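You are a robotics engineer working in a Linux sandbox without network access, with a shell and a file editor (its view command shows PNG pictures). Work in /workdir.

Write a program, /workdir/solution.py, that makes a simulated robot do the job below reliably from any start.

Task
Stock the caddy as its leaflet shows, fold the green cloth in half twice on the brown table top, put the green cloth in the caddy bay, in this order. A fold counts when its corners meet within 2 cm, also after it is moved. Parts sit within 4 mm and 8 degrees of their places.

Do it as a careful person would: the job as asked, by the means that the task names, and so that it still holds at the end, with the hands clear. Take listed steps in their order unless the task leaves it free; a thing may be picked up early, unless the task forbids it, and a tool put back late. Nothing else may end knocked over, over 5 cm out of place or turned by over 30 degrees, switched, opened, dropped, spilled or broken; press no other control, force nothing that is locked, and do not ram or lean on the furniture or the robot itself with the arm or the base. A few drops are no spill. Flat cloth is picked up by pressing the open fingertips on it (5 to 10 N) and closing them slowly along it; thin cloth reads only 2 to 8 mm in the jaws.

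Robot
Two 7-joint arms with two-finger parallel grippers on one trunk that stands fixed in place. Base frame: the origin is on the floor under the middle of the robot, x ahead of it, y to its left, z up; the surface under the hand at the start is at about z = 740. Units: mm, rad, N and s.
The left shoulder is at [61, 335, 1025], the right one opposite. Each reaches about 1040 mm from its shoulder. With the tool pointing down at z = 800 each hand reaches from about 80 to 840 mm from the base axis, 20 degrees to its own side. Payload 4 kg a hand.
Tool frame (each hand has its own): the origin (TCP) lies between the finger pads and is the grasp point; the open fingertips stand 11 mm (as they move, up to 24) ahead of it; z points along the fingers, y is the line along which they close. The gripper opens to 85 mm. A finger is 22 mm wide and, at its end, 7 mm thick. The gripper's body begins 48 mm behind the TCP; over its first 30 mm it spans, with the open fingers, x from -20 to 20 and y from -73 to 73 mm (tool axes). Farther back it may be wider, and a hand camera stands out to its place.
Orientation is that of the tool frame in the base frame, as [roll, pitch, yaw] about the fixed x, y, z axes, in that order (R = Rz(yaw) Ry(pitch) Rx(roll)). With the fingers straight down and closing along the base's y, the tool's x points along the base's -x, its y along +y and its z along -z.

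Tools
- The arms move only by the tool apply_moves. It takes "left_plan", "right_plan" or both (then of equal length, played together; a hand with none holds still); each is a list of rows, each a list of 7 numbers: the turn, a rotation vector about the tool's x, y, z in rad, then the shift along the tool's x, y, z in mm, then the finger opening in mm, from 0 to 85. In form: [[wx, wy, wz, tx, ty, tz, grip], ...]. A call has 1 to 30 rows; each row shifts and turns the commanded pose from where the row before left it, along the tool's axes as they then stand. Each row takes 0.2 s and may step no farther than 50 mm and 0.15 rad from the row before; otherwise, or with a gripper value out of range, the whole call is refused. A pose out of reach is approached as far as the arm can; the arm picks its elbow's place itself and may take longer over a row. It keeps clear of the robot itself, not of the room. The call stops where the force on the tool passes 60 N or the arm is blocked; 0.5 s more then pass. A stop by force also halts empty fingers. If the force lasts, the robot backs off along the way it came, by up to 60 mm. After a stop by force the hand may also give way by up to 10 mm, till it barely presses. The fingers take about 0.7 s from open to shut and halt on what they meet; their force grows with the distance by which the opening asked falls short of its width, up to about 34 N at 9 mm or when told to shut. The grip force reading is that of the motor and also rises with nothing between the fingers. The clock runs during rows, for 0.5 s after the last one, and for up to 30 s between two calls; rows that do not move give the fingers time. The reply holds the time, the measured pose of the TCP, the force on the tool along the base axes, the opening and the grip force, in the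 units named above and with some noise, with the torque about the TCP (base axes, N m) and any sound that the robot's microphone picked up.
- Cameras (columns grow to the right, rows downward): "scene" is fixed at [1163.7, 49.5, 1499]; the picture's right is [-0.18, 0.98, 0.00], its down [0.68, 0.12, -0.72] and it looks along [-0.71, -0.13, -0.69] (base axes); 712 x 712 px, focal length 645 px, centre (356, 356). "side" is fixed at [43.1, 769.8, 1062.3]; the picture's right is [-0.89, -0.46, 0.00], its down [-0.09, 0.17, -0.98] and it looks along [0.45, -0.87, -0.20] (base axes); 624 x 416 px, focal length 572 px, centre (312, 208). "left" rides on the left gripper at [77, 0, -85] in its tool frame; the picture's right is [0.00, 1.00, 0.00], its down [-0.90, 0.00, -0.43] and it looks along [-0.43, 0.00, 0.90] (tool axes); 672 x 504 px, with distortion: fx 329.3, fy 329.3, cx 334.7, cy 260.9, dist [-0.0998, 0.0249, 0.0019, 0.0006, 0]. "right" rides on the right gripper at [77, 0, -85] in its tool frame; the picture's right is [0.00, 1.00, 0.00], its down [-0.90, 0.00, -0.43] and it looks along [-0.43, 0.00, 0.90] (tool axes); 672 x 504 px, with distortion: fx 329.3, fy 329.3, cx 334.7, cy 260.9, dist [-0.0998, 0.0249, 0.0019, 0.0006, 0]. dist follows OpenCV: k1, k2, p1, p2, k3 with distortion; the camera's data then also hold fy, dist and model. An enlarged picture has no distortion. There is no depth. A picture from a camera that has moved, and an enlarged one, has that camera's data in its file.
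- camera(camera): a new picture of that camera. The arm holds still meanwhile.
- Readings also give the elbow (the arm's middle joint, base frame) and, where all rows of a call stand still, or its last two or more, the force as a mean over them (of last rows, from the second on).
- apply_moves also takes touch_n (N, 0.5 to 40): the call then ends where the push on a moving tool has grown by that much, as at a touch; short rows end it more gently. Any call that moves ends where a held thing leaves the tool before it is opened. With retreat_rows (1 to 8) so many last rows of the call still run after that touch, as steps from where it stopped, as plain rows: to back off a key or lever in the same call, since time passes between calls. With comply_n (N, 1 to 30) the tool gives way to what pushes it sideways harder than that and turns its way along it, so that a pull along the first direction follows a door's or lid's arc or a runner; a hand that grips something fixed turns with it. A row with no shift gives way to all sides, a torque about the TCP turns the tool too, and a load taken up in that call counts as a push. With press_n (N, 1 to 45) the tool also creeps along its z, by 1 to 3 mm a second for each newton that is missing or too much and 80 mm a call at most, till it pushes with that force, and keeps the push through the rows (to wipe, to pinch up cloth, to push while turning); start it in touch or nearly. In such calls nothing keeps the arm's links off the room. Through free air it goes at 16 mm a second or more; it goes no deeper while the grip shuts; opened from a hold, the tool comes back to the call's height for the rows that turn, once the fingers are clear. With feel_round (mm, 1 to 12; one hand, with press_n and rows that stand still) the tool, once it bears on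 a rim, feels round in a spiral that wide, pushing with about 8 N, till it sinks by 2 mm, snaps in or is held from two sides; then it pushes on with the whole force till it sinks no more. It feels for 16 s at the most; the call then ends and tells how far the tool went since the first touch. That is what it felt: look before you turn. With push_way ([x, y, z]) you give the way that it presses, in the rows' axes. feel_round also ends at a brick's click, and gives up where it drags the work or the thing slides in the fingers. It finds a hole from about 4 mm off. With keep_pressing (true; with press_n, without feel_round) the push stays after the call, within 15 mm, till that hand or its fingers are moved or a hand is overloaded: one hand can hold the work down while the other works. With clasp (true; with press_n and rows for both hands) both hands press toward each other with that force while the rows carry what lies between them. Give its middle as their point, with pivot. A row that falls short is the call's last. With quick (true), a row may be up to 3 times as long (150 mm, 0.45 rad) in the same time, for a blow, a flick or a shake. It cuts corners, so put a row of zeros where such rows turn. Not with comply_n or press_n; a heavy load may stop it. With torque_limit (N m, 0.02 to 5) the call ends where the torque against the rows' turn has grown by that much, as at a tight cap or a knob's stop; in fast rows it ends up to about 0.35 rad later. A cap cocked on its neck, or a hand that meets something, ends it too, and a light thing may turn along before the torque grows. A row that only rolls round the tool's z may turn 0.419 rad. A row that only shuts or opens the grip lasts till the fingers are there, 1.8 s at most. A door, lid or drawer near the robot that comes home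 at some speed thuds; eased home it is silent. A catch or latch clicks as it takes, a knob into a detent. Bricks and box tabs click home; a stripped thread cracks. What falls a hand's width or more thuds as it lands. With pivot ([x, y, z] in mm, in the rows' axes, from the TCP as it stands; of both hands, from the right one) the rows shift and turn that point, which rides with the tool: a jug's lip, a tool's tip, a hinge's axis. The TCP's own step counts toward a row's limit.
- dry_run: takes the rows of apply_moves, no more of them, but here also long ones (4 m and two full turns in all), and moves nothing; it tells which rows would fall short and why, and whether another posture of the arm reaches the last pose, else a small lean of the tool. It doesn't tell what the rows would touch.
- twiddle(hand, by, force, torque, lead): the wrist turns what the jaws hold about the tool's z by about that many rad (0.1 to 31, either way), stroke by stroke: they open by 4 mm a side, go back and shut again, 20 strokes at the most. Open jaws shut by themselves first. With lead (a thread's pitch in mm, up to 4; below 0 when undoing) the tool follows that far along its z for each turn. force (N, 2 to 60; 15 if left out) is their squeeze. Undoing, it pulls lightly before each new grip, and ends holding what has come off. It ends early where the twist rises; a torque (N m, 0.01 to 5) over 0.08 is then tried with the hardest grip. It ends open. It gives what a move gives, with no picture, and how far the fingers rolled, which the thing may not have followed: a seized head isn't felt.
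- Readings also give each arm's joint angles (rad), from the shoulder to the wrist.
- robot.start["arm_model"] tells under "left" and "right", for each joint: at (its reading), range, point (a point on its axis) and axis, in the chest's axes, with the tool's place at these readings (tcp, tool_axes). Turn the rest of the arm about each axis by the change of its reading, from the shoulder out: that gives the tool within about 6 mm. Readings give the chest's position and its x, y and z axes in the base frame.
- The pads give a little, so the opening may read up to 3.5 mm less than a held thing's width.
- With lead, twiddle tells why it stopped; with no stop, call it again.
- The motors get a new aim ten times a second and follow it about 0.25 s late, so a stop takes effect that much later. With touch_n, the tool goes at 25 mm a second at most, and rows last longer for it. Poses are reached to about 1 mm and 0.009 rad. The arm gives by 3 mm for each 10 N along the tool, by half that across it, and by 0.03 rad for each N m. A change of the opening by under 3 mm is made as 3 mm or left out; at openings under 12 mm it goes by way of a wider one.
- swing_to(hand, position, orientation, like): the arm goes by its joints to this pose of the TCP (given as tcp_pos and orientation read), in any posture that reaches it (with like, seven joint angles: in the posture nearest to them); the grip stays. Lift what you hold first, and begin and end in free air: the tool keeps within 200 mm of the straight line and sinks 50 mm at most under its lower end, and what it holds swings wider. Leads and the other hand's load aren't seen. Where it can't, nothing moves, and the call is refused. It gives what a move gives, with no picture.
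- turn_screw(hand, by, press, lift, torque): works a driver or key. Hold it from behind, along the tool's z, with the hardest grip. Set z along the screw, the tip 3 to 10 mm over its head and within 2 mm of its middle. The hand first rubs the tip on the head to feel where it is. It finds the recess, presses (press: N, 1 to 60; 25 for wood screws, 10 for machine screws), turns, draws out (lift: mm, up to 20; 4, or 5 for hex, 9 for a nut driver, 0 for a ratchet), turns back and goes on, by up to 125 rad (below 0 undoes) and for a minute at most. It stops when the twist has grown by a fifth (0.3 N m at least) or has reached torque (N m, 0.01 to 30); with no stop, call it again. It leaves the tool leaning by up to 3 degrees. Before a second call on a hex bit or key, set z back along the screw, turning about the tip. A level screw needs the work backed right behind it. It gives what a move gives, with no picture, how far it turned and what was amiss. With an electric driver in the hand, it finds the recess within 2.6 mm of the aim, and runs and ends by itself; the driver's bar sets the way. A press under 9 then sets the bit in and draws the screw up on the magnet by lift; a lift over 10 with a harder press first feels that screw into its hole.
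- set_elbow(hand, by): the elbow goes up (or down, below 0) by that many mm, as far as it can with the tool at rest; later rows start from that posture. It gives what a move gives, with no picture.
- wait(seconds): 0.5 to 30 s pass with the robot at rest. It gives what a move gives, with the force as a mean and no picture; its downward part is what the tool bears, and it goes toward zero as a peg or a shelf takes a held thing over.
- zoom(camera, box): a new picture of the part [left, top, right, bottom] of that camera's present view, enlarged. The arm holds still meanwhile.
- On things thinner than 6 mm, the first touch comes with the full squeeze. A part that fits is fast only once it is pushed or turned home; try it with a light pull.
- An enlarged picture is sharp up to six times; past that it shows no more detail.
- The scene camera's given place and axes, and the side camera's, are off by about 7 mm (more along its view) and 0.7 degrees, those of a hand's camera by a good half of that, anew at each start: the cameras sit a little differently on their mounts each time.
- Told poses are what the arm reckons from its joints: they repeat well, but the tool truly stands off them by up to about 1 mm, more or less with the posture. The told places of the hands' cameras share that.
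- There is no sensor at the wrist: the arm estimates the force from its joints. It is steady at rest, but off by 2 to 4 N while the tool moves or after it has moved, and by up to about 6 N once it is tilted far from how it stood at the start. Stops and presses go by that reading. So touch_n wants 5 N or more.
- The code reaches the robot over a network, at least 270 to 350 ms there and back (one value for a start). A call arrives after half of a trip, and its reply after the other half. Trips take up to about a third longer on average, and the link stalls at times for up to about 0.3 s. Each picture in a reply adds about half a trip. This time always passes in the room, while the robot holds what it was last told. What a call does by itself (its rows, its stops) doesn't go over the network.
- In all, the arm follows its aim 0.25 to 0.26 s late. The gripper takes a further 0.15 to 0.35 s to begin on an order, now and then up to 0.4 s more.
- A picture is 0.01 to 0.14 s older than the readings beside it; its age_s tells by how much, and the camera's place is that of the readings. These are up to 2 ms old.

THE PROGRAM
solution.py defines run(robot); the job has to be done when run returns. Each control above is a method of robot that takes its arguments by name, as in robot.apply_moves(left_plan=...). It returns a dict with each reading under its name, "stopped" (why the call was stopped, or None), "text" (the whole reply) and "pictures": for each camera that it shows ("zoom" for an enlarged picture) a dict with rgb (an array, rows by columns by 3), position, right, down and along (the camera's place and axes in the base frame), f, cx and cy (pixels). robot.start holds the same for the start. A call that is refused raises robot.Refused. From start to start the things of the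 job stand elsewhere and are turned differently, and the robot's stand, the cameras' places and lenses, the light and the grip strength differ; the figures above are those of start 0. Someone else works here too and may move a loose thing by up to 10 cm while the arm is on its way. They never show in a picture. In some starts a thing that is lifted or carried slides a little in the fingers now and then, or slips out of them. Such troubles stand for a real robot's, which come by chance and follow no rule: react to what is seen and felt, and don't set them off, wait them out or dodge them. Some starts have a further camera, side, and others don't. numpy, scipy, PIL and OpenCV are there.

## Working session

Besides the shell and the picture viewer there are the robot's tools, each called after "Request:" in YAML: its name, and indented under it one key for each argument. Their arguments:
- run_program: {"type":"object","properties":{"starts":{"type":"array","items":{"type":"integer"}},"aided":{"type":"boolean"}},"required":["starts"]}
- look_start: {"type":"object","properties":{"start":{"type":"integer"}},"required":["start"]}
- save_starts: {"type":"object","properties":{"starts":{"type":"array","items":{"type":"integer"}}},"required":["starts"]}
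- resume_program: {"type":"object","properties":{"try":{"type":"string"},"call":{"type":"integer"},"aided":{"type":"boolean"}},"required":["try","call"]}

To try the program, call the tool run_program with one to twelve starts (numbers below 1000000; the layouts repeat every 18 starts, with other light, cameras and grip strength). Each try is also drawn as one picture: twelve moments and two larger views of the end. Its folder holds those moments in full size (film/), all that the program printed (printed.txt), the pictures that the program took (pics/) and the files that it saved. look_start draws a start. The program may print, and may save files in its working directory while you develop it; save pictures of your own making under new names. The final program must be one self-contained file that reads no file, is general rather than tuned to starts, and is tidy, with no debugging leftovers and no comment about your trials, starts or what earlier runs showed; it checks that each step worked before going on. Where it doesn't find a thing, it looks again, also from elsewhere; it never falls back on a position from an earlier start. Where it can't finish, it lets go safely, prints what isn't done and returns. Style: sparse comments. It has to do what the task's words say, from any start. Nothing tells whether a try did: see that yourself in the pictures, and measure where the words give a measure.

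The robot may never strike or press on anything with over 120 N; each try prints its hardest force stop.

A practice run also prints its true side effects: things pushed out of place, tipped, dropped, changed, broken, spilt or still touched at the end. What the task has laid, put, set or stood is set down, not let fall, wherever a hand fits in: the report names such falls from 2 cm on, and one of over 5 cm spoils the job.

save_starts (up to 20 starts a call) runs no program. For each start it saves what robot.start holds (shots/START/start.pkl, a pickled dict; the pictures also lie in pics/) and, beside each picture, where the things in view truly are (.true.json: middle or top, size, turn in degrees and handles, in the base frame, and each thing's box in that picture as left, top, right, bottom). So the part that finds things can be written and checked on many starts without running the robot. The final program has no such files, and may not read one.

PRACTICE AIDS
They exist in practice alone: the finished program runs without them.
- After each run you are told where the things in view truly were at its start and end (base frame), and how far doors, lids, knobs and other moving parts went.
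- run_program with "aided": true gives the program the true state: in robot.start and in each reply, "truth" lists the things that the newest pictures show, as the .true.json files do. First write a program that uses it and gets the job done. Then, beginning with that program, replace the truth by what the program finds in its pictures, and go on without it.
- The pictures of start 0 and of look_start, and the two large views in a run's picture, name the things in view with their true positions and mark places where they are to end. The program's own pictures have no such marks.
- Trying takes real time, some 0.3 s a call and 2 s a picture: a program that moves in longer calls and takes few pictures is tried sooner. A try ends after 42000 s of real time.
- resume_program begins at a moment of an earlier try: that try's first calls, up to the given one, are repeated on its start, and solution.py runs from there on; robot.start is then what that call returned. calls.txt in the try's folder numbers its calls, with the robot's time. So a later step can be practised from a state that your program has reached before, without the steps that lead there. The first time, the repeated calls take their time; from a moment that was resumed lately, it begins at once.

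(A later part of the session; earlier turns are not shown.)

Request:
run_program:
  starts: [0,4,8,10,11,12,16,6,13,17,2,3]
  aided: true

```text
start 0: the program ran to its end; ended at 93 s after 36 calls; force stops 0; side effects: none; picture: runs/009_start0/film.png
truly, at the start (base frame, mm): blue caddy middle [570.0, -308.0, 773.0], turned -90.0 degrees; filler tub middle [717.0, -26.0, 761.0], turned 116.0 degrees; roller sleeve middle [703.0, -115.0, 778.0], turned -26.0 degrees; stain bottle middle [401.0, -156.0, 773.0], turned 150.0 degrees; green cloth middle [547.0, 122.0, 741.0], its own corners [[386.0, -67.0, 741.0], [691.0, -67.0, 741.0], [699.0, 298.0, 741.0], [394.0, 298.0, 741.0]], 100% lying open; brown table top top [680.0, 225.0, 740.0], turned -90.0 degrees; caddy bay top [605.0, -308.0, 746.0], turned -90.0 degrees; white mailer right inner wall middle [490.0, 387.0, 741.0], turned to 0.0 degrees (shut 90.0, open 0.0); white mailer right wall top middle [490.0, 419.0, 741.0], turned to 0.0 degrees (shut 90.0, open 0.0); white mailer right outer wall middle [490.0, 452.0, 741.0], turned to -0.0 degrees (shut 90.0, open 0.0); white mailer right front ear middle [405.0, 460.0, 741.0], turned to -0.0 degrees (shut 90.0, open 0.0)
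truly, at the end (base frame, mm): blue caddy middle [570.0, -308.0, 773.0], turned -90.0 degrees; filler tub middle [717.0, -26.0, 761.0], turned 116.0 degrees; roller sleeve middle [703.0, -115.0, 778.0], turned -26.0 degrees; stain bottle middle [401.0, -156.0, 773.0], turned 150.0 degrees; green cloth middle [608.0, -309.0, 754.0], its own corners [[622.0, -241.0, 748.0], [498.0, -244.0, 748.0], [551.0, -255.0, 747.0], [511.0, -297.0, 748.0]], 31% lying open; brown table top top [680.0, 225.0, 740.0], turned -90.0 degrees; caddy bay top [605.0, -308.0, 746.0], turned -90.0 degrees; white mailer right front ear middle [405.0, 460.0, 741.0], turned to -0.0 degrees (shut 90.0, open 0.0); white mailer right outer wall middle [490.0, 452.0, 741.0], turned to -0.0 degrees (shut 90.0, open 0.0); white mailer right wall top middle [490.0, 419.0, 741.0], turned to 0.0 degrees (shut 90.0, open 0.0); white mailer right inner wall middle [490.0, 387.0, 741.0], turned to 0.0 degrees (shut 90.0, open 0.0); white mailer right back ear middle [574.0, 460.0, 741.0], turned to 0.0 degrees (shut 90.0, open 0.0); leaflet middle [870.0, -93.0, 873.0], turned -91.0 degrees
truly, parts that move: white mailer right inner wall turns from 90 (shut) to 0 (open) degrees: 0 at the start, 0 to 0 on the way, 0 at the end; white mailer right wall top turns from 90 (shut) to 0 (open) degrees: 0 at the start, 0 to 0 on the way, 0 at the end; white mailer right outer wall turns from 90 (shut) to 0 (open) degrees: -0 at the start, -0 to -0 on the way, -0 at the end; white mailer right front ear turns from 90 (shut) to 0 (open) degrees: -0 at the start, -0 to -0 on the way, -0 at the end; white mailer right back ear turns from 90 (shut) to 0 (open) degrees: 0 at the start, 0 to 0 on the way, 0 at the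 end; white mailer right lid wing turns from 90 (shut) to 0 (open) degrees: 0 at the start, 0 to 0 on the way, 0 at the end; white mailer back wall turns from 90 (shut) to 0 (open) degrees: -0 at the start, -0 to -0 on the way, -0 at the end; white mailer lid turns from 90 (shut) to 0 (open) degrees: -0 at the start, -0 to -0 on the way, -0 at the end

start 4: the program ran to its end; ended at 91 s after 36 calls; force stops 0; side effects: none; picture: runs/009_start4/film.png
truly, at the start (base frame, mm): blue caddy middle [513.0, -364.0, 773.0], turned -91.0 degrees; filler tub middle [706.0, -125.0, 761.0], turned 80.0 degrees; roller sleeve middle [653.0, -205.0, 778.0], turned -27.0 degrees; stain bottle middle [496.0, -170.0, 773.0], turned 81.0 degrees; green cloth middle [586.0, 98.0, 741.0], its own corners [[415.0, -83.0, 741.0], [719.0, -98.0, 741.0], [746.0, 266.0, 741.0], [441.0, 281.0, 741.0]], 100% lying open; brown table top top [680.0, 175.0, 740.0], turned -90.0 degrees; caddy bay top [548.0, -364.0, 746.0], turned -91.0 degrees; white mailer right inner wall middle [490.0, 337.0, 741.0], turned to 0.0 degrees (shut 90.0, open 0.0); white mailer right wall top middle [490.0, 369.0, 741.0], turned to 0.0 degrees (shut 90.0, open 0.0)
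truly, at the end (base frame, mm): blue caddy middle [513.0, -364.0, 773.0], turned -91.0 degrees; filler tub middle [706.0, -125.0, 761.0], turned 80.0 degrees; roller sleeve middle [653.0, -205.0, 778.0], turned -27.0 degrees; stain bottle middle [496.0, -170.0, 773.0], turned 81.0 degrees; green cloth middle [555.0, -359.0, 754.0], its own corners [[506.0, -264.0, 775.0], [474.0, -278.0, 766.0], [471.0, -288.0, 747.0], [515.0, -323.0, 747.0]], 27% lying open; brown table top top [680.0, 175.0, 740.0], turned -90.0 degrees; caddy bay top [548.0, -364.0, 746.0], turned -91.0 degrees; white mailer front wall middle [404.0, 520.0, 741.0], turned to 0.0 degrees (shut 90.0, open 0.0); white mailer middle [490.0, 520.0, 741.0], turned -90.0 degrees; white mailer right front ear middle [405.0, 410.0, 741.0], turned to -0.0 degrees (shut 90.0, open 0.0); white mailer left front ear middle [405.0, 630.0, 741.0], turned to -0.0 degrees (shut 90.0, open 0.0); white mailer right outer wall middle [490.0, 402.0, 741.0], turned to -0.0 degrees (shut 90.0, open 0.0); white mailer left outer wall middle [490.0, 638.0, 741.0], turned to -0.0 degrees (shut 90.0, open 0.0); white mailer right wall top middle [490.0, 369.0, 741.0], turned to 0.0 degrees (shut 90.0, open 0.0); white mailer back wall middle [576.0, 520.0, 741.0], turned to -0.0 degrees (shut 90.0, open 0.0); white mailer right inner wall middle [490.0, 337.0, 741.0], turned to 0.0 degrees (shut 90.0, open 0.0)
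truly, parts that move: white mailer right inner wall turns from 90 (shut) to 0 (open) degrees: 0 at the start, 0 to 0 on the way, 0 at the end; white mailer right wall top turns from 90 (shut) to 0 (open) degrees: 0 at the start, 0 to 0 on the way, 0 at the end; white mailer right back ear turns from 90 (shut) to 0 (open) degrees: 0 at the start, 0 to 0 on the way, 0 at the end; white mailer right outer wall turns from 90 (shut) to 0 (open) degrees: -0 at the start, -0 to -0 on the way, -0 at the end; white mailer right lid wing turns from 90 (shut) to 0 (open) degrees: 0 at the start, 0 to 0 on the way, 0 at the end; white mailer right front ear turns from 90 (shut) to 0 (open) degrees: -0 at the start, -0 to -0 on the way, -0 at the end; white mailer back wall turns from 90 (shut) to 0 (open) degrees: -0 at the start, -0 to -0 on the way, -0 at the end; white mailer lid turns from 90 (shut) to 0 (open) degrees: -0 at the start, -0 to -0 on the way, -0 at the end

start 8: the program ran to its end; ended at 96 s after 36 calls; force stops 0; side effects: none; picture: runs/009_start8/film.png
truly, at the start (base frame, mm): blue caddy middle [556.0, -333.0, 773.0], turned -90.0 degrees; filler tub middle [455.0, -171.0, 761.0], turned -71.0 degrees; roller sleeve middle [569.0, -161.0, 778.0], turned -18.0 degrees; stain bottle middle [690.0, -115.0, 773.0], turned -45.0 degrees; green cloth middle [534.0, 130.0, 741.0], its own corners [[397.0, -77.0, 741.0], [700.0, -40.0, 741.0], [664.0, 323.0, 741.0], [361.0, 286.0, 741.0]], 100% lying open; brown table top top [680.0, 225.0, 740.0], turned -90.0 degrees; caddy bay top [591.0, -334.0, 746.0], turned -90.0 degrees; white mailer right inner wall middle [490.0, 387.0, 741.0], turned to 0.0 degrees (shut 90.0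, open 0.0)
truly, at the end (base frame, mm): blue caddy middle [556.0, -333.0, 773.0], turned -90.0 degrees; filler tub middle [455.0, -171.0, 761.0], turned -71.0 degrees; roller sleeve middle [569.0, -161.0, 778.0], turned -18.0 degrees; stain bottle middle [690.0, -115.0, 773.0], turned -45.0 degrees; green cloth middle [558.0, -326.0, 762.0], its own corners [[594.0, -327.0, 748.0], [483.0, -323.0, 757.0], [476.0, -208.0, 748.0], [470.0, -276.0, 794.0]], 31% lying open; brown table top top [680.0, 225.0, 740.0], turned -90.0 degrees; caddy bay top [591.0, -334.0, 746.0], turned -90.0 degrees; white mailer front wall middle [404.0, 570.0, 741.0], turned to 0.0 degrees (shut 90.0, open 0.0); white mailer right front ear middle [405.0, 460.0, 741.0], turned to -0.0 degrees (shut 90.0, open 0.0); white mailer middle [490.0, 570.0, 741.0], turned -90.0 degrees; white mailer right outer wall middle [490.0, 452.0, 741.0], turned to -0.0 degrees (shut 90.0, open 0.0); white mailer right wall top middle [490.0, 419.0, 741.0], turned to 0.0 degrees (shut 90.0, open 0.0); white mailer left front ear middle [405.0, 680.0, 741.0], turned to -0.0 degrees (shut 90.0, open 0.0); white mailer right inner wall middle [490.0, 387.0, 741.0], turned to 0.0 degrees (shut 90.0, open 0.0); white mailer back wall middle [576.0, 570.0, 741.0], turned to -0.0 degrees (shut 90.0, open 0.0); white mailer right back ear middle [575.0, 460.0, 741.0], turned to 0.0 degrees (shut 90.0, open 0.0)
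truly, parts that move: white mailer right inner wall turns from 90 (shut) to 0 (open) degrees: 0 at the start, 0 to 0 on the way, 0 at the end; white mailer right wall top turns from 90 (shut) to 0 (open) degrees: 0 at the start, 0 to 0 on the way, 0 at the end; white mailer right outer wall turns from 90 (shut) to 0 (open) degrees: -0 at the start, -0 to -0 on the way, -0 at the end; white mailer right back ear turns from 90 (shut) to 0 (open) degrees: 0 at the start, 0 to 0 on the way, 0 at the end; white mailer right front ear turns from 90 (shut) to 0 (open) degrees: -0 at the start, -0 to -0 on the way, -0 at the end; white mailer right lid wing turns from 90 (shut) to 0 (open) degrees: 0 at the start, 0 to 0 on the way, 0 at the end; white mailer back wall turns from 90 (shut) to 0 (open) degrees: -0 at the start, -0 to -0 on the way, -0 at the end; white mailer front wall turns from 90 (shut) to 0 (open) degrees: 0 at the start, 0 to 0 on the way, 0 at the end

start 10: the program ran to its end; ended at 97 s after 36 calls; force stops 0; side effects: none; picture: runs/009_start10/film.png
truly, at the start (base frame, mm): blue caddy middle [553.0, -318.0, 773.0], turned -89.0 degrees; filler tub middle [372.0, -129.0, 761.0], turned 5.0 degrees; roller sleeve middle [582.0, -113.0, 778.0], turned -75.0 degrees; stain bottle middle [433.0, -138.0, 773.0], turned -106.0 degrees; green cloth middle [544.0, 156.0, 741.0], its own corners [[371.0, -24.0, 741.0], [676.0, -41.0, 741.0], [705.0, 323.0, 741.0], [400.0, 340.0, 741.0]], 100% lying open; brown table top top [680.0, 225.0, 740.0], turned -90.0 degrees; caddy bay top [588.0, -318.0, 746.0], turned -89.0 degrees
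truly, at the end (base frame, mm): blue caddy middle [553.0, -318.0, 773.0], turned -89.0 degrees; filler tub middle [372.0, -129.0, 761.0], turned 5.0 degrees; roller sleeve middle [582.0, -113.0, 778.0], turned -75.0 degrees; stain bottle middle [433.0, -138.0, 773.0], turned -106.0 degrees; green cloth middle [555.0, -317.0, 763.0], its own corners [[595.0, -245.0, 747.0], [531.0, -262.0, 747.0], [460.0, -209.0, 770.0], [589.0, -315.0, 747.0]], 25% lying open; brown table top top [680.0, 225.0, 740.0], turned -90.0 degrees; caddy bay top [588.0, -318.0, 746.0], turned -89.0 degrees; white mailer front wall middle [404.0, 570.0, 741.0], turned to 0.0 degrees (shut 90.0, open 0.0); white mailer right front ear middle [405.0, 460.0, 741.0], turned to -0.0 degrees (shut 90.0, open 0.0); white mailer middle [490.0, 570.0, 741.0], turned -90.0 degrees; white mailer right outer wall middle [490.0, 452.0, 741.0], turned to -0.0 degrees (shut 90.0, open 0.0); white mailer right wall top middle [490.0, 419.0, 741.0], turned to 0.0 degrees (shut 90.0, open 0.0); white mailer left front ear middle [405.0, 680.0, 741.0], turned to -0.0 degrees (shut 90.0, open 0.0); white mailer right inner wall middle [490.0, 387.0, 741.0], turned to 0.0 degrees (shut 90.0, open 0.0); white mailer back wall middle [576.0, 570.0, 741.0], turned to -0.0 degrees (shut 90.0, open 0.0); white mailer right back ear middle [574.0, 460.0, 741.0], turned to 0.0 degrees (shut 90.0, open 0.0)
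truly, parts that move: white mailer right inner wall turns from 90 (shut) to 0 (open) degrees: 0 at the start, 0 to 0 on the way, 0 at the end; white mailer right wall top turns from 90 (shut) to 0 (open) degrees: 0 at the start, 0 to 0 on the way, 0 at the end; white mailer right back ear turns from 90 (shut) to 0 (open) degrees: 0 at the start, 0 to 0 on the way, 0 at the end; white mailer right outer wall turns from 90 (shut) to 0 (open) degrees: -0 at the start, -0 to -0 on the way, -0 at the end; white mailer right lid wing turns from 90 (shut) to 0 (open) degrees: 0 at the start, 0 to 0 on the way, 0 at the end; white mailer right front ear turns from 90 (shut) to 0 (open) degrees: -0 at the start, -0 to -0 on the way, -0 at the end; white mailer back wall turns from 90 (shut) to 0 (open) degrees: -0 at the start, -0 to -0 on the way, -0 at the end; white mailer lid turns from 90 (shut) to 0 (open) degrees: -0 at the start, -0 to -0 on the way, -0 at the end

start 11: the program ran to its end; ended at 94 s after 36 calls; force stops 0; side effects: none; picture: runs/009_start11/film.png
truly, at the start (base frame, mm): blue caddy middle [550.0, -361.0, 773.0], turned -89.0 degrees; filler tub middle [467.0, -205.0, 761.0], turned -88.0 degrees; roller sleeve middle [606.0, -198.0, 778.0], turned -101.0 degrees; stain bottle middle [400.0, -214.0, 773.0], turned 140.0 degrees; green cloth middle [550.0, 95.0, 741.0], its own corners [[424.0, -119.0, 741.0], [724.0, -66.0, 741.0], [670.0, 294.0, 741.0], [369.0, 242.0, 741.0]], 100% lying open; brown table top top [680.0, 175.0, 740.0], turned -90.0 degrees; caddy bay top [585.0, -360.0, 746.0], turned -89.0 degrees
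truly, at the end (base frame, mm): blue caddy middle [550.0, -361.0, 773.0], turned -89.0 degrees; filler tub middle [467.0, -205.0, 761.0], turned -88.0 degrees; roller sleeve middle [606.0, -198.0, 778.0], turned -101.0 degrees; stain bottle middle [400.0, -214.0, 773.0], turned 140.0 degrees; green cloth middle [596.0, -364.0, 751.0], its own corners [[507.0, -291.0, 753.0], [500.0, -306.0, 755.0], [500.0, -299.0, 748.0], [510.0, -303.0, 747.0]], 28% lying open; brown table top top [680.0, 175.0, 740.0], turned -90.0 degrees; caddy bay top [585.0, -360.0, 746.0], turned -89.0 degrees; white mailer front wall middle [404.0, 520.0, 741.0], turned to 0.0 degrees (shut 90.0, open 0.0); white mailer middle [490.0, 520.0, 741.0], turned -90.0 degrees; white mailer left front ear middle [405.0, 630.0, 741.0], turned to -0.0 degrees (shut 90.0, open 0.0); white mailer right front ear middle [405.0, 410.0, 741.0], turned to -0.0 degrees (shut 90.0, open 0.0); white mailer left outer wall middle [490.0, 638.0, 741.0], turned to -0.0 degrees (shut 90.0, open 0.0); white mailer right outer wall middle [490.0, 402.0, 741.0], turned to -0.0 degrees (shut 90.0, open 0.0); white mailer left wall top middle [490.0, 671.0, 741.0], turned to 0.0 degrees (shut 90.0, open 0.0); white mailer back wall middle [576.0, 520.0, 741.0], turned to -0.0 degrees (shut 90.0, open 0.0); white mailer right wall top middle [490.0, 369.0, 741.0], turned to 0.0 degrees (shut 90.0, open 0.0)
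truly, parts that move: white mailer right inner wall turns from 90 (shut) to 0 (open) degrees: 0 at the start, 0 to 0 on the way, 0 at the end; white mailer right wall top turns from 90 (shut) to 0 (open) degrees: 0 at the start, 0 to 0 on the way, 0 at the end; white mailer right outer wall turns from 90 (shut) to 0 (open) degrees: -0 at the start, -0 to -0 on the way, -0 at the end; white mailer right back ear turns from 90 (shut) to 0 (open) degrees: 0 at the start, 0 to 0 on the way, 0 at the end; white mailer right front ear turns from 90 (shut) to 0 (open) degrees: -0 at the start, -0 to -0 on the way, -0 at the end; white mailer right lid wing turns from 90 (shut) to 0 (open) degrees: 0 at the start, 0 to 0 on the way, 0 at the end; white mailer back wall turns from 90 (shut) to 0 (open) degrees: -0 at the start, -0 to -0 on the way, -0 at the end; white mailer front wall turns from 90 (shut) to 0 (open) degrees: 0 at the start, 0 to 0 on the way, 0 at the end

start 12: the program ran to its end; ended at 94 s after 36 calls; force stops 0; side effects: none; picture: runs/009_start12/film.png
truly, at the start (base frame, mm): blue caddy middle [587.0, -319.0, 773.0], turned -94.0 degrees; filler tub middle [425.0, -130.0, 761.0], turned 13.0 degrees; roller sleeve middle [685.0, -116.0, 778.0], turned 152.0 degrees; stain bottle middle [605.0, -159.0, 773.0], turned -123.0 degrees; green cloth middle [539.0, 150.0, 741.0], its own corners [[426.0, -71.0, 741.0], [722.0, 0.0, 741.0], [646.0, 356.0, 741.0], [349.0, 286.0, 741.0]], 100% lying open; brown table top top [680.0, 225.0, 740.0], turned -90.0 degrees; caddy bay top [622.0, -321.0, 746.0], turned -94.0 degrees; white mailer right inner wall middle [490.0, 387.0, 741.0], turned to 0.0 degrees (shut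 90.0, open 0.0); white mailer right wall top middle [490.0, 419.0, 741.0], turned to 0.0 degrees (shut 90.0, open 0.0); leaflet middle [903.0, -122.0, 873.0], turned -94.0 degrees
truly, at the end (base frame, mm): blue caddy middle [587.0, -319.0, 773.0], turned -94.0 degrees; filler tub middle [425.0, -130.0, 761.0], turned 13.0 degrees; roller sleeve middle [685.0, -116.0, 778.0], turned 152.0 degrees; stain bottle middle [605.0, -159.0, 773.0], turned -123.0 degrees; green cloth middle [623.0, -320.0, 759.0], its own corners [[595.0, -383.0, 747.0], [716.0, -255.0, 747.0], [731.0, -255.0, 747.0], [637.0, -318.0, 772.0]], 27% lying open; brown table top top [680.0, 225.0, 740.0], turned -90.0 degrees; caddy bay top [622.0, -321.0, 746.0], turned -94.0 degrees; white mailer front wall middle [404.0, 570.0, 741.0], turned to 0.0 degrees (shut 90.0, open 0.0); white mailer right front ear middle [405.0, 460.0, 741.0], turned to -0.0 degrees (shut 90.0, open 0.0); white mailer middle [490.0, 570.0, 741.0], turned -90.0 degrees; white mailer right outer wall middle [490.0, 452.0, 741.0], turned to -0.0 degrees (shut 90.0, open 0.0); white mailer right wall top middle [490.0, 419.0, 741.0], turned to 0.0 degrees (shut 90.0, open 0.0); white mailer right inner wall middle [490.0, 387.0, 741.0], turned to 0.0 degrees (shut 90.0, open 0.0); white mailer left front ear middle [405.0, 680.0, 741.0], turned to -0.0 degrees (shut 90.0, open 0.0); white mailer back wall middle [576.0, 570.0, 741.0], turned to -0.0 degrees (shut 90.0, open 0.0); white mailer right back ear middle [574.0, 460.0, 741.0], turned to 0.0 degrees (shut 90.0, open 0.0)
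truly, parts that move: white mailer right inner wall turns from 90 (shut) to 0 (open) degrees: 0 at the start, 0 to 0 on the way, 0 at the end; white mailer right wall top turns from 90 (shut) to 0 (open) degrees: 0 at the start, 0 to 0 on the way, 0 at the end; white mailer right outer wall turns from 90 (shut) to 0 (open) degrees: -0 at the start, -0 to -0 on the way, -0 at the end; white mailer right back ear turns from 90 (shut) to 0 (open) degrees: 0 at the start, 0 to 0 on the way, 0 at the end; white mailer right front ear turns from 90 (shut) to 0 (open) degrees: -0 at the start, -0 to -0 on the way, -0 at the end; white mailer right lid wing turns from 90 (shut) to 0 (open) degrees: 0 at the start, 0 to 0 on the way, 0 at the end; white mailer back wall turns from 90 (shut) to 0 (open) degrees: -0 at the start, -0 to -0 on the way, -0 at the end; white mailer front wall turns from 90 (shut) to 0 (open) degrees: 0 at the start, 0 to 0 on the way, 0 at the end

start 16: the program ran to its end; ended at 96 s after 36 calls; force stops 0; side effects: none; picture: runs/009_start16/film.png
truly, at the start (base frame, mm): blue caddy middle [568.0, -298.0, 773.0], turned -94.0 degrees; filler tub middle [510.0, -130.0, 761.0], turned 78.0 degrees; roller sleeve middle [750.0, -70.0, 778.0], turned -169.0 degrees; stain bottle middle [730.0, -134.0, 773.0], turned -177.0 degrees; green cloth middle [586.0, 166.0, 741.0], its own corners [[452.0, -43.0, 741.0], [754.0, -1.0, 741.0], [712.0, 361.0, 741.0], [411.0, 318.0, 741.0]], 100% lying open; brown table top top [730.0, 225.0, 740.0], turned -90.0 degrees; caddy bay top [603.0, -301.0, 746.0], turned -94.0 degrees; white mailer right inner wall middle [540.0, 387.0, 741.0], turned to 0.0 degrees (shut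 90.0, open 0.0)
truly, at the end (base frame, mm): blue caddy middle [568.0, -298.0, 773.0], turned -94.0 degrees; filler tub middle [510.0, -130.0, 761.0], turned 78.0 degrees; roller sleeve middle [750.0, -70.0, 778.0], turned -169.0 degrees; stain bottle middle [730.0, -134.0, 773.0], turned -177.0 degrees; green cloth middle [578.0, -219.0, 765.0], its own corners [[477.0, -87.0, 795.0], [554.0, -90.0, 743.0], [726.0, -262.0, 750.0], [489.0, -228.0, 768.0]], 34% lying open; brown table top top [730.0, 225.0, 740.0], turned -90.0 degrees; caddy bay top [603.0, -301.0, 746.0], turned -94.0 degrees; white mailer middle [538.0, 547.0, 742.0], turned -89.0 degrees; white mailer right outer wall middle [540.0, 429.0, 742.0], turned to 0.0 degrees (shut 90.0, open 0.0); white mailer right wall top middle [540.0, 396.0, 742.0], turned to -0.0 degrees (shut 90.0, open 0.0); white mailer left outer wall middle [536.0, 665.0, 742.0], turned to -0.0 degrees (shut 90.0, open 0.0); white mailer right inner wall middle [541.0, 363.0, 742.0], turned to -0.0 degrees (shut 90.0, open 0.0); white mailer back wall middle [624.0, 548.0, 742.0], turned to -0.0 degrees (shut 90.0, open 0.0); white mailer right back ear middle [624.0, 438.0, 742.0], turned to 0.0 degrees (shut 90.0, open 0.0); leaflet middle [916.0, -173.0, 873.0], turned -86.0 degrees; white mailer left back ear middle [621.0, 658.0, 742.0], turned to 0.0 degrees (shut 90.0, open 0.0)
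truly, parts that move: white mailer right inner wall turns from 90 (shut) to 0 (open) degrees: 0 at the start, 0 to 0 on the way, -0 at the end; white mailer right wall top turns from 90 (shut) to 0 (open) degrees: 0 at the start, 0 to 0 on the way, -0 at the end; white mailer right outer wall turns from 90 (shut) to 0 (open) degrees: -0 at the start, -0 to -0 on the way, 0 at the end; white mailer right back ear turns from 90 (shut) to 0 (open) degrees: 0 at the start, 0 to 0 on the way, 0 at the end; white mailer right front ear turns from 90 (shut) to 0 (open) degrees: -0 at the start, -0 to -0 on the way, 0 at the end; white mailer right lid wing turns from 90 (shut) to 0 (open) degrees: 0 at the start, 0 to 0 on the way, 0 at the end; white mailer back wall turns from 90 (shut) to 0 (open) degrees: -0 at the start, -0 to -0 on the way, -0 at the end; white mailer front wall turns from 90 (shut) to 0 (open) degrees: 0 at the start, 0 to 0 on the way, 0 at the end

start 6: the program ran to its end; ended at 105 s after 37 calls; force stops 0; side effects: none; picture: runs/009_start6/film.png
truly, at the start (base frame, mm): blue caddy middle [521.0, -358.0, 773.0], turned -84.0 degrees; filler tub middle [379.0, -185.0, 761.0], turned -3.0 degrees; roller sleeve middle [668.0, -193.0, 778.0], turned 33.0 degrees; stain bottle middle [540.0, -196.0, 773.0], turned -97.0 degrees; green cloth middle [527.0, 93.0, 741.0], its own corners [[371.0, -101.0, 741.0], [676.0, -91.0, 741.0], [672.0, 273.0, 741.0], [368.0, 263.0, 741.0]], 100% lying open; brown table top top [680.0, 175.0, 740.0], turned -90.0 degrees; caddy bay top [556.0, -354.0, 746.0], turned -84.0 degrees; white mailer right inner wall middle [490.0, 337.0, 741.0], turned to 0.0 degrees (shut 90.0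, open 0.0); white mailer right wall top middle [490.0, 369.0, 741.0], turned to 0.0 degrees (shut 90.0, open 0.0)
truly, at the end (base frame, mm): blue caddy middle [521.0, -358.0, 773.0], turned -84.0 degrees; filler tub middle [379.0, -185.0, 761.0], turned -3.0 degrees; roller sleeve middle [668.0, -193.0, 778.0], turned 33.0 degrees; stain bottle middle [540.0, -196.0, 773.0], turned -97.0 degrees; green cloth middle [575.0, -352.0, 753.0], its own corners [[481.0, -284.0, 749.0], [467.0, -301.0, 757.0], [472.0, -305.0, 747.0], [532.0, -290.0, 747.0]], 26% lying open; brown table top top [680.0, 175.0, 740.0], turned -90.0 degrees; caddy bay top [556.0, -354.0, 746.0], turned -84.0 degrees; white mailer front wall middle [404.0, 520.0, 741.0], turned to 0.0 degrees (shut 90.0, open 0.0); white mailer middle [490.0, 520.0, 741.0], turned -90.0 degrees; white mailer left front ear middle [405.0, 630.0, 741.0], turned to -0.0 degrees (shut 90.0, open 0.0); white mailer right front ear middle [405.0, 410.0, 741.0], turned to -0.0 degrees (shut 90.0, open 0.0); white mailer left outer wall middle [490.0, 638.0, 741.0], turned to -0.0 degrees (shut 90.0, open 0.0); white mailer right outer wall middle [490.0, 402.0, 741.0], turned to -0.0 degrees (shut 90.0, open 0.0); white mailer right wall top middle [490.0, 369.0, 741.0], turned to 0.0 degrees (shut 90.0, open 0.0); white mailer back wall middle [576.0, 520.0, 741.0], turned to -0.0 degrees (shut 90.0, open 0.0); white mailer right inner wall middle [490.0, 337.0, 741.0], turned to 0.0 degrees (shut 90.0, open 0.0)
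truly, parts that move: white mailer right inner wall turns from 90 (shut) to 0 (open) degrees: 0 at the start, 0 to 0 on the way, 0 at the end; white mailer right wall top turns from 90 (shut) to 0 (open) degrees: 0 at the start, 0 to 0 on the way, 0 at the end; white mailer right outer wall turns from 90 (shut) to 0 (open) degrees: -0 at the start, -0 to -0 on the way, -0 at the end; white mailer right back ear turns from 90 (shut) to 0 (open) degrees: 0 at the start, 0 to 0 on the way, 0 at the end; white mailer right front ear turns from 90 (shut) to 0 (open) degrees: -0 at the start, -0 to -0 on the way, -0 at the end; white mailer right lid wing turns from 90 (shut) to 0 (open) degrees: 0 at the start, 0 to 0 on the way, 0 at the end; white mailer back wall turns from 90 (shut) to 0 (open) degrees: -0 at the start, -0 to -0 on the way, -0 at the end; white mailer front wall turns from 90 (shut) to 0 (open) degrees: 0 at the start, 0 to 0 on the way, 0 at the end

start 13: the program ran to its end; ended at 99 s after 37 calls; force stops 0; side effects: none; picture: runs/009_start13/film.png
truly, at the start (base frame, mm): blue caddy middle [600.0, -366.0, 773.0], turned -93.0 degrees; filler tub middle [566.0, -213.0, 761.0], turned -97.0 degrees; roller sleeve middle [642.0, -174.0, 778.0], turned 138.0 degrees; stain bottle middle [476.0, -199.0, 773.0], turned 135.0 degrees; green cloth middle [586.0, 109.0, 741.0], its own corners [[454.0, -102.0, 741.0], [756.0, -57.0, 741.0], [711.0, 305.0, 741.0], [409.0, 260.0, 741.0]], 100% lying open; brown table top top [730.0, 175.0, 740.0], turned -90.0 degrees; caddy bay top [635.0, -368.0, 746.0], turned -93.0 degrees
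truly, at the end (base frame, mm): blue caddy middle [600.0, -366.0, 773.0], turned -93.0 degrees; filler tub middle [566.0, -213.0, 761.0], turned -97.0 degrees; roller sleeve middle [642.0, -174.0, 778.0], turned 138.0 degrees; stain bottle middle [484.0, -224.0, 755.0], turned -151.0 degrees; green cloth middle [587.0, -299.0, 764.0], its own corners [[741.0, -316.0, 747.0], [736.0, -311.0, 755.0], [527.0, -158.0, 741.0], [536.0, -172.0, 741.0]], 28% lying open; brown table top top [730.0, 175.0, 740.0], turned -90.0 degrees; caddy bay top [635.0, -368.0, 746.0], turned -93.0 degrees; white mailer front wall middle [454.0, 518.0, 742.0], turned to -0.0 degrees (shut 90.0, open 0.0); white mailer right front ear middle [454.0, 408.0, 742.0], turned to 0.0 degrees (shut 90.0, open 0.0); white mailer middle [539.0, 518.0, 742.0], turned -90.0 degrees; white mailer left outer wall middle [540.0, 636.0, 742.0], turned to 0.0 degrees (shut 90.0, open 0.0); white mailer right outer wall middle [539.0, 400.0, 742.0], turned to 0.0 degrees (shut 90.0, open 0.0); white mailer right wall top middle [539.0, 367.0, 742.0], turned to -0.0 degrees (shut 90.0, open 0.0); white mailer back wall middle [626.0, 518.0, 742.0], turned to -0.0 degrees (shut 90.0, open 0.0); white mailer right inner wall middle [539.0, 335.0, 742.0], turned to -0.1 degrees (shut 90.0, open 0.0); white mailer left back ear middle [624.0, 627.0, 742.0], turned to 0.0 degrees (shut 90.0, open 0.0)
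truly, parts that move: white mailer right inner wall turns from 90 (shut) to 0 (open) degrees: 0 at the start, -0.1 to 0 on the way, -0.1 at the end; white mailer right wall top turns from 90 (shut) to 0 (open) degrees: 0 at the start, 0 to 0 on the way, -0 at the end; white mailer right outer wall turns from 90 (shut) to 0 (open) degrees: -0 at the start, -0 to -0 on the way, 0 at the end; white mailer right back ear turns from 90 (shut) to 0 (open) degrees: 0 at the start, 0 to 0 on the way, 0 at the end; white mailer right front ear turns from 90 (shut) to 0 (open) degrees: -0 at the start, -0 to -0 on the way, 0 at the end; white mailer right lid wing turns from 90 (shut) to 0 (open) degrees: 0 at the start, 0 to 0 on the way, 0 at the end; white mailer back wall turns from 90 (shut) to 0 (open) degrees: -0 at the start, -0 to -0 on the way, -0 at the end; white mailer front wall turns from 90 (shut) to 0 (open) degrees: 0 at the start, 0 to 0 on the way, -0 at the end

start 17: the program ran to its end; ended at 104 s after 37 calls; force stops 0; side effects: none; picture: runs/009_start17/film.png
truly, at the start (base frame, mm): blue caddy middle [545.0, -367.0, 773.0], turned -89.0 degrees; filler tub middle [631.0, -197.0, 761.0], turned 122.0 degrees; roller sleeve middle [479.0, -162.0, 778.0], turned -133.0 degrees; stain bottle middle [405.0, -229.0, 773.0], turned -40.0 degrees; green cloth middle [557.0, 68.0, 741.0], its own corners [[380.0, -107.0, 741.0], [684.0, -132.0, 741.0], [722.0, 231.0, 741.0], [418.0, 255.0, 741.0]], 100% lying open; brown table top top [680.0, 175.0, 740.0], turned -90.0 degrees; caddy bay top [580.0, -367.0, 746.0], turned -89.0 degrees; white mailer right inner wall middle [490.0, 337.0, 741.0], turned to 0.0 degrees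 (shut 90.0, open 0.0)
truly, at the end (base frame, mm): blue caddy middle [545.0, -367.0, 773.0], turned -89.0 degrees; filler tub middle [631.0, -197.0, 761.0], turned 122.0 degrees; roller sleeve middle [479.0, -162.0, 778.0], turned -133.0 degrees; stain bottle middle [405.0, -229.0, 773.0], turned -40.0 degrees; green cloth middle [583.0, -365.0, 754.0], its own corners [[508.0, -300.0, 747.0], [541.0, -294.0, 748.0], [493.0, -289.0, 747.0], [492.0, -306.0, 747.0]], 27% lying open; brown table top top [680.0, 175.0, 740.0], turned -90.0 degrees; caddy bay top [580.0, -367.0, 746.0], turned -89.0 degrees; white mailer front wall middle [404.0, 520.0, 741.0], turned to 0.0 degrees (shut 90.0, open 0.0); white mailer middle [490.0, 520.0, 741.0], turned -90.0 degrees; white mailer right front ear middle [405.0, 410.0, 741.0], turned to -0.0 degrees (shut 90.0, open 0.0); white mailer right outer wall middle [490.0, 402.0, 741.0], turned to -0.0 degrees (shut 90.0, open 0.0); white mailer left outer wall middle [490.0, 638.0, 741.0], turned to -0.0 degrees (shut 90.0, open 0.0); white mailer back wall middle [576.0, 520.0, 741.0], turned to -0.0 degrees (shut 90.0, open 0.0); white mailer right inner wall middle [490.0, 337.0, 741.0], turned to 0.0 degrees (shut 90.0, open 0.0); white mailer left inner wall middle [490.0, 703.0, 741.0], turned to 0.0 degrees (shut 90.0, open 0.0); white mailer right back ear middle [575.0, 410.0, 741.0], turned to 0.0 degrees (shut 90.0, open 0.0)
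truly, parts that move: white mailer right inner wall turns from 90 (shut) to 0 (open) degrees: 0 at the start, 0 to 0 on the way, 0 at the end; white mailer right wall top turns from 90 (shut) to 0 (open) degrees: 0 at the start, 0 to 0 on the way, 0 at the end; white mailer right back ear turns from 90 (shut) to 0 (open) degrees: 0 at the start, 0 to 0 on the way, 0 at the end; white mailer right outer wall turns from 90 (shut) to 0 (open) degrees: -0 at the start, -0 to -0 on the way, -0 at the end; white mailer right lid wing turns from 90 (shut) to 0 (open) degrees: 0 at the start, 0 to 0 on the way, 0 at the end; white mailer right front ear turns from 90 (shut) to 0 (open) degrees: -0 at the start, -0 to -0 on the way, -0 at the end; white mailer back wall turns from 90 (shut) to 0 (open) degrees: -0 at the start, -0 to -0 on the way, -0 at the end; white mailer lid turns from 90 (shut) to 0 (open) degrees: -0 at the start, -0 to -0 on the way, -0 at the end

start 2: the program ran to its end; ended at 103 s after 37 calls; force stops 2, the hardest at 73 N; side effects: none; picture: runs/009_start2/film.png
truly, at the start (base frame, mm): blue caddy middle [559.0, -338.0, 773.0], turned 87.0 degrees; filler tub middle [486.0, -115.0, 761.0], turned -24.0 degrees; roller sleeve middle [725.0, -141.0, 778.0], turned 81.0 degrees; stain bottle middle [561.0, -146.0, 773.0], turned -150.0 degrees; green cloth middle [531.0, 128.0, 741.0], its own corners [[332.0, -22.0, 741.0], [630.0, -87.0, 741.0], [716.0, 267.0, 741.0], [418.0, 332.0, 741.0]], 100% lying open; brown table top top [680.0, 225.0, 740.0], turned -90.0 degrees; caddy bay top [524.0, -336.0, 746.0], turned 87.0 degrees
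truly, at the end (base frame, mm): blue caddy middle [559.0, -338.0, 773.0], turned 87.0 degrees; filler tub middle [486.0, -115.0, 761.0], turned -24.0 degrees; roller sleeve middle [725.0, -141.0, 778.0], turned 81.0 degrees; stain bottle middle [561.0, -146.0, 773.0], turned -150.0 degrees; green cloth middle [491.0, -78.0, 764.0], its own corners [[508.0, 32.0, 741.0], [532.0, 2.0, 741.0], [585.0, -10.0, 741.0], [556.0, 9.0, 741.0]], 26% lying open; brown table top top [680.0, 225.0, 740.0], turned -90.0 degrees; caddy bay top [524.0, -336.0, 746.0], turned 87.0 degrees; leaflet middle [874.0, -209.0, 873.0], turned -86.0 degrees
truly, parts that move: white mailer right inner wall turns from 90 (shut) to 0 (open) degrees: 0 at the start, 0 to 0 on the way, 0 at the end; white mailer right wall top turns from 90 (shut) to 0 (open) degrees: 0 at the start, 0 to 0 on the way, 0 at the end; white mailer right back ear turns from 90 (shut) to 0 (open) degrees: 0 at the start, 0 to 0 on the way, 0 at the end; white mailer right outer wall turns from 90 (shut) to 0 (open) degrees: -0 at the start, -0 to -0 on the way, -0 at the end; white mailer right lid wing turns from 90 (shut) to 0 (open) degrees: 0 at the start, 0 to 0 on the way, 0 at the end; white mailer right front ear turns from 90 (shut) to 0 (open) degrees: -0 at the start, -0 to -0 on the way, -0 at the end; white mailer back wall turns from 90 (shut) to 0 (open) degrees: -0 at the start, -0 to -0 on the way, -0 at the end; white mailer lid turns from 90 (shut) to 0 (open) degrees: -0 at the start, -0 to -0 on the way, -0 at the end

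start 3: the program ran to its end; ended at 94 s after 36 calls; force stops 0; side effects: none; picture: runs/009_start3/film.png
truly, at the start (base frame, mm): blue caddy middle [586.0, -272.0, 773.0], turned 98.0 degrees; filler tub middle [480.0, -79.0, 761.0], turned -69.0 degrees; roller sleeve middle [788.0, -63.0, 778.0], turned -115.0 degrees; stain bottle middle [580.0, -102.0, 773.0], turned 115.0 degrees; green cloth middle [553.0, 152.0, 741.0], its own corners [[400.0, -44.0, 741.0], [705.0, -30.0, 741.0], [697.0, 334.0, 741.0], [393.0, 321.0, 741.0]], 100% lying open; brown table top top [730.0, 275.0, 740.0], turned -90.0 degrees; caddy bay top [551.0, -276.0, 746.0], turned 98.0 degrees; white mailer right inner wall middle [540.0, 437.0, 741.0], turned to 0.0 degrees (shut 90.0, open 0.0); white mailer right wall top middle [540.0, 469.0, 741.0], turned to 0.0 degrees (shut 90.0, open 0.0); white mailer right outer wall middle [540.0, 502.0, 741.0], turned to -0.0 degrees (shut 90.0, open 0.0); white mailer right front ear middle [455.0, 510.0, 741.0], turned to -0.0 degrees (shut 90.0, open 0.0)
truly, at the end (base frame, mm): blue caddy middle [586.0, -272.0, 773.0], turned 98.0 degrees; filler tub middle [480.0, -79.0, 761.0], turned -69.0 degrees; roller sleeve middle [788.0, -63.0, 778.0], turned -115.0 degrees; stain bottle middle [580.0, -102.0, 773.0], turned 115.0 degrees; green cloth middle [537.0, -272.0, 753.0], its own corners [[648.0, -319.0, 749.0], [634.0, -311.0, 747.0], [634.0, -335.0, 754.0], [633.0, -327.0, 752.0]], 29% lying open; brown table top top [730.0, 275.0, 740.0], turned -90.0 degrees; caddy bay top [551.0, -276.0, 746.0], turned 98.0 degrees; white mailer right front ear middle [455.0, 510.0, 741.0], turned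 to -0.0 degrees (shut 90.0, open 0.0); white mailer front wall middle [454.0, 620.0, 741.0], turned to 0.0 degrees (shut 90.0, open 0.0); white mailer right outer wall middle [540.0, 502.0, 741.0], turned to -0.0 degrees (shut 90.0, open 0.0); white mailer right wall top middle [540.0, 469.0, 741.0], turned to 0.0 degrees (shut 90.0, open 0.0); white mailer right inner wall middle [540.0, 437.0, 741.0], turned to 0.0 degrees (shut 90.0, open 0.0); white mailer middle [540.0, 620.0, 741.0], turned -90.0 degrees; white mailer right back ear middle [624.0, 510.0, 741.0], turned to 0.0 degrees (shut 90.0, open 0.0); white mailer back wall middle [626.0, 620.0, 741.0], turned to -0.0 degrees (shut 90.0, open 0.0); white mailer right lid wing middle [711.0, 522.0, 741.0], turned to 0.0 degrees (shut 90.0, open 0.0)
truly, parts that move: white mailer right inner wall turns from 90 (shut) to 0 (open) degrees: 0 at the start, 0 to 0 on the way, 0 at the end; white mailer right wall top turns from 90 (shut) to 0 (open) degrees: 0 at the start, 0 to 0 on the way, 0 at the end; white mailer right outer wall turns from 90 (shut) to 0 (open) degrees: -0 at the start, -0 to -0 on the way, -0 at the end; white mailer right front ear turns from 90 (shut) to 0 (open) degrees: -0 at the start, -0 to -0 on the way, -0 at the end; white mailer right back ear turns from 90 (shut) to 0 (open) degrees: 0 at the start, 0 to 0 on the way, 0 at the end; white mailer right lid wing turns from 90 (shut) to 0 (open) degrees: 0 at the start, 0 to 0 on the way, 0 at the end; white mailer back wall turns from 90 (shut) to 0 (open) degrees: -0 at the start, -0 to -0 on the way, -0 at the end; white mailer front wall turns from 90 (shut) to 0 (open) degrees: 0 at the start, 0 to 0 on the way, 0 at the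 end
```

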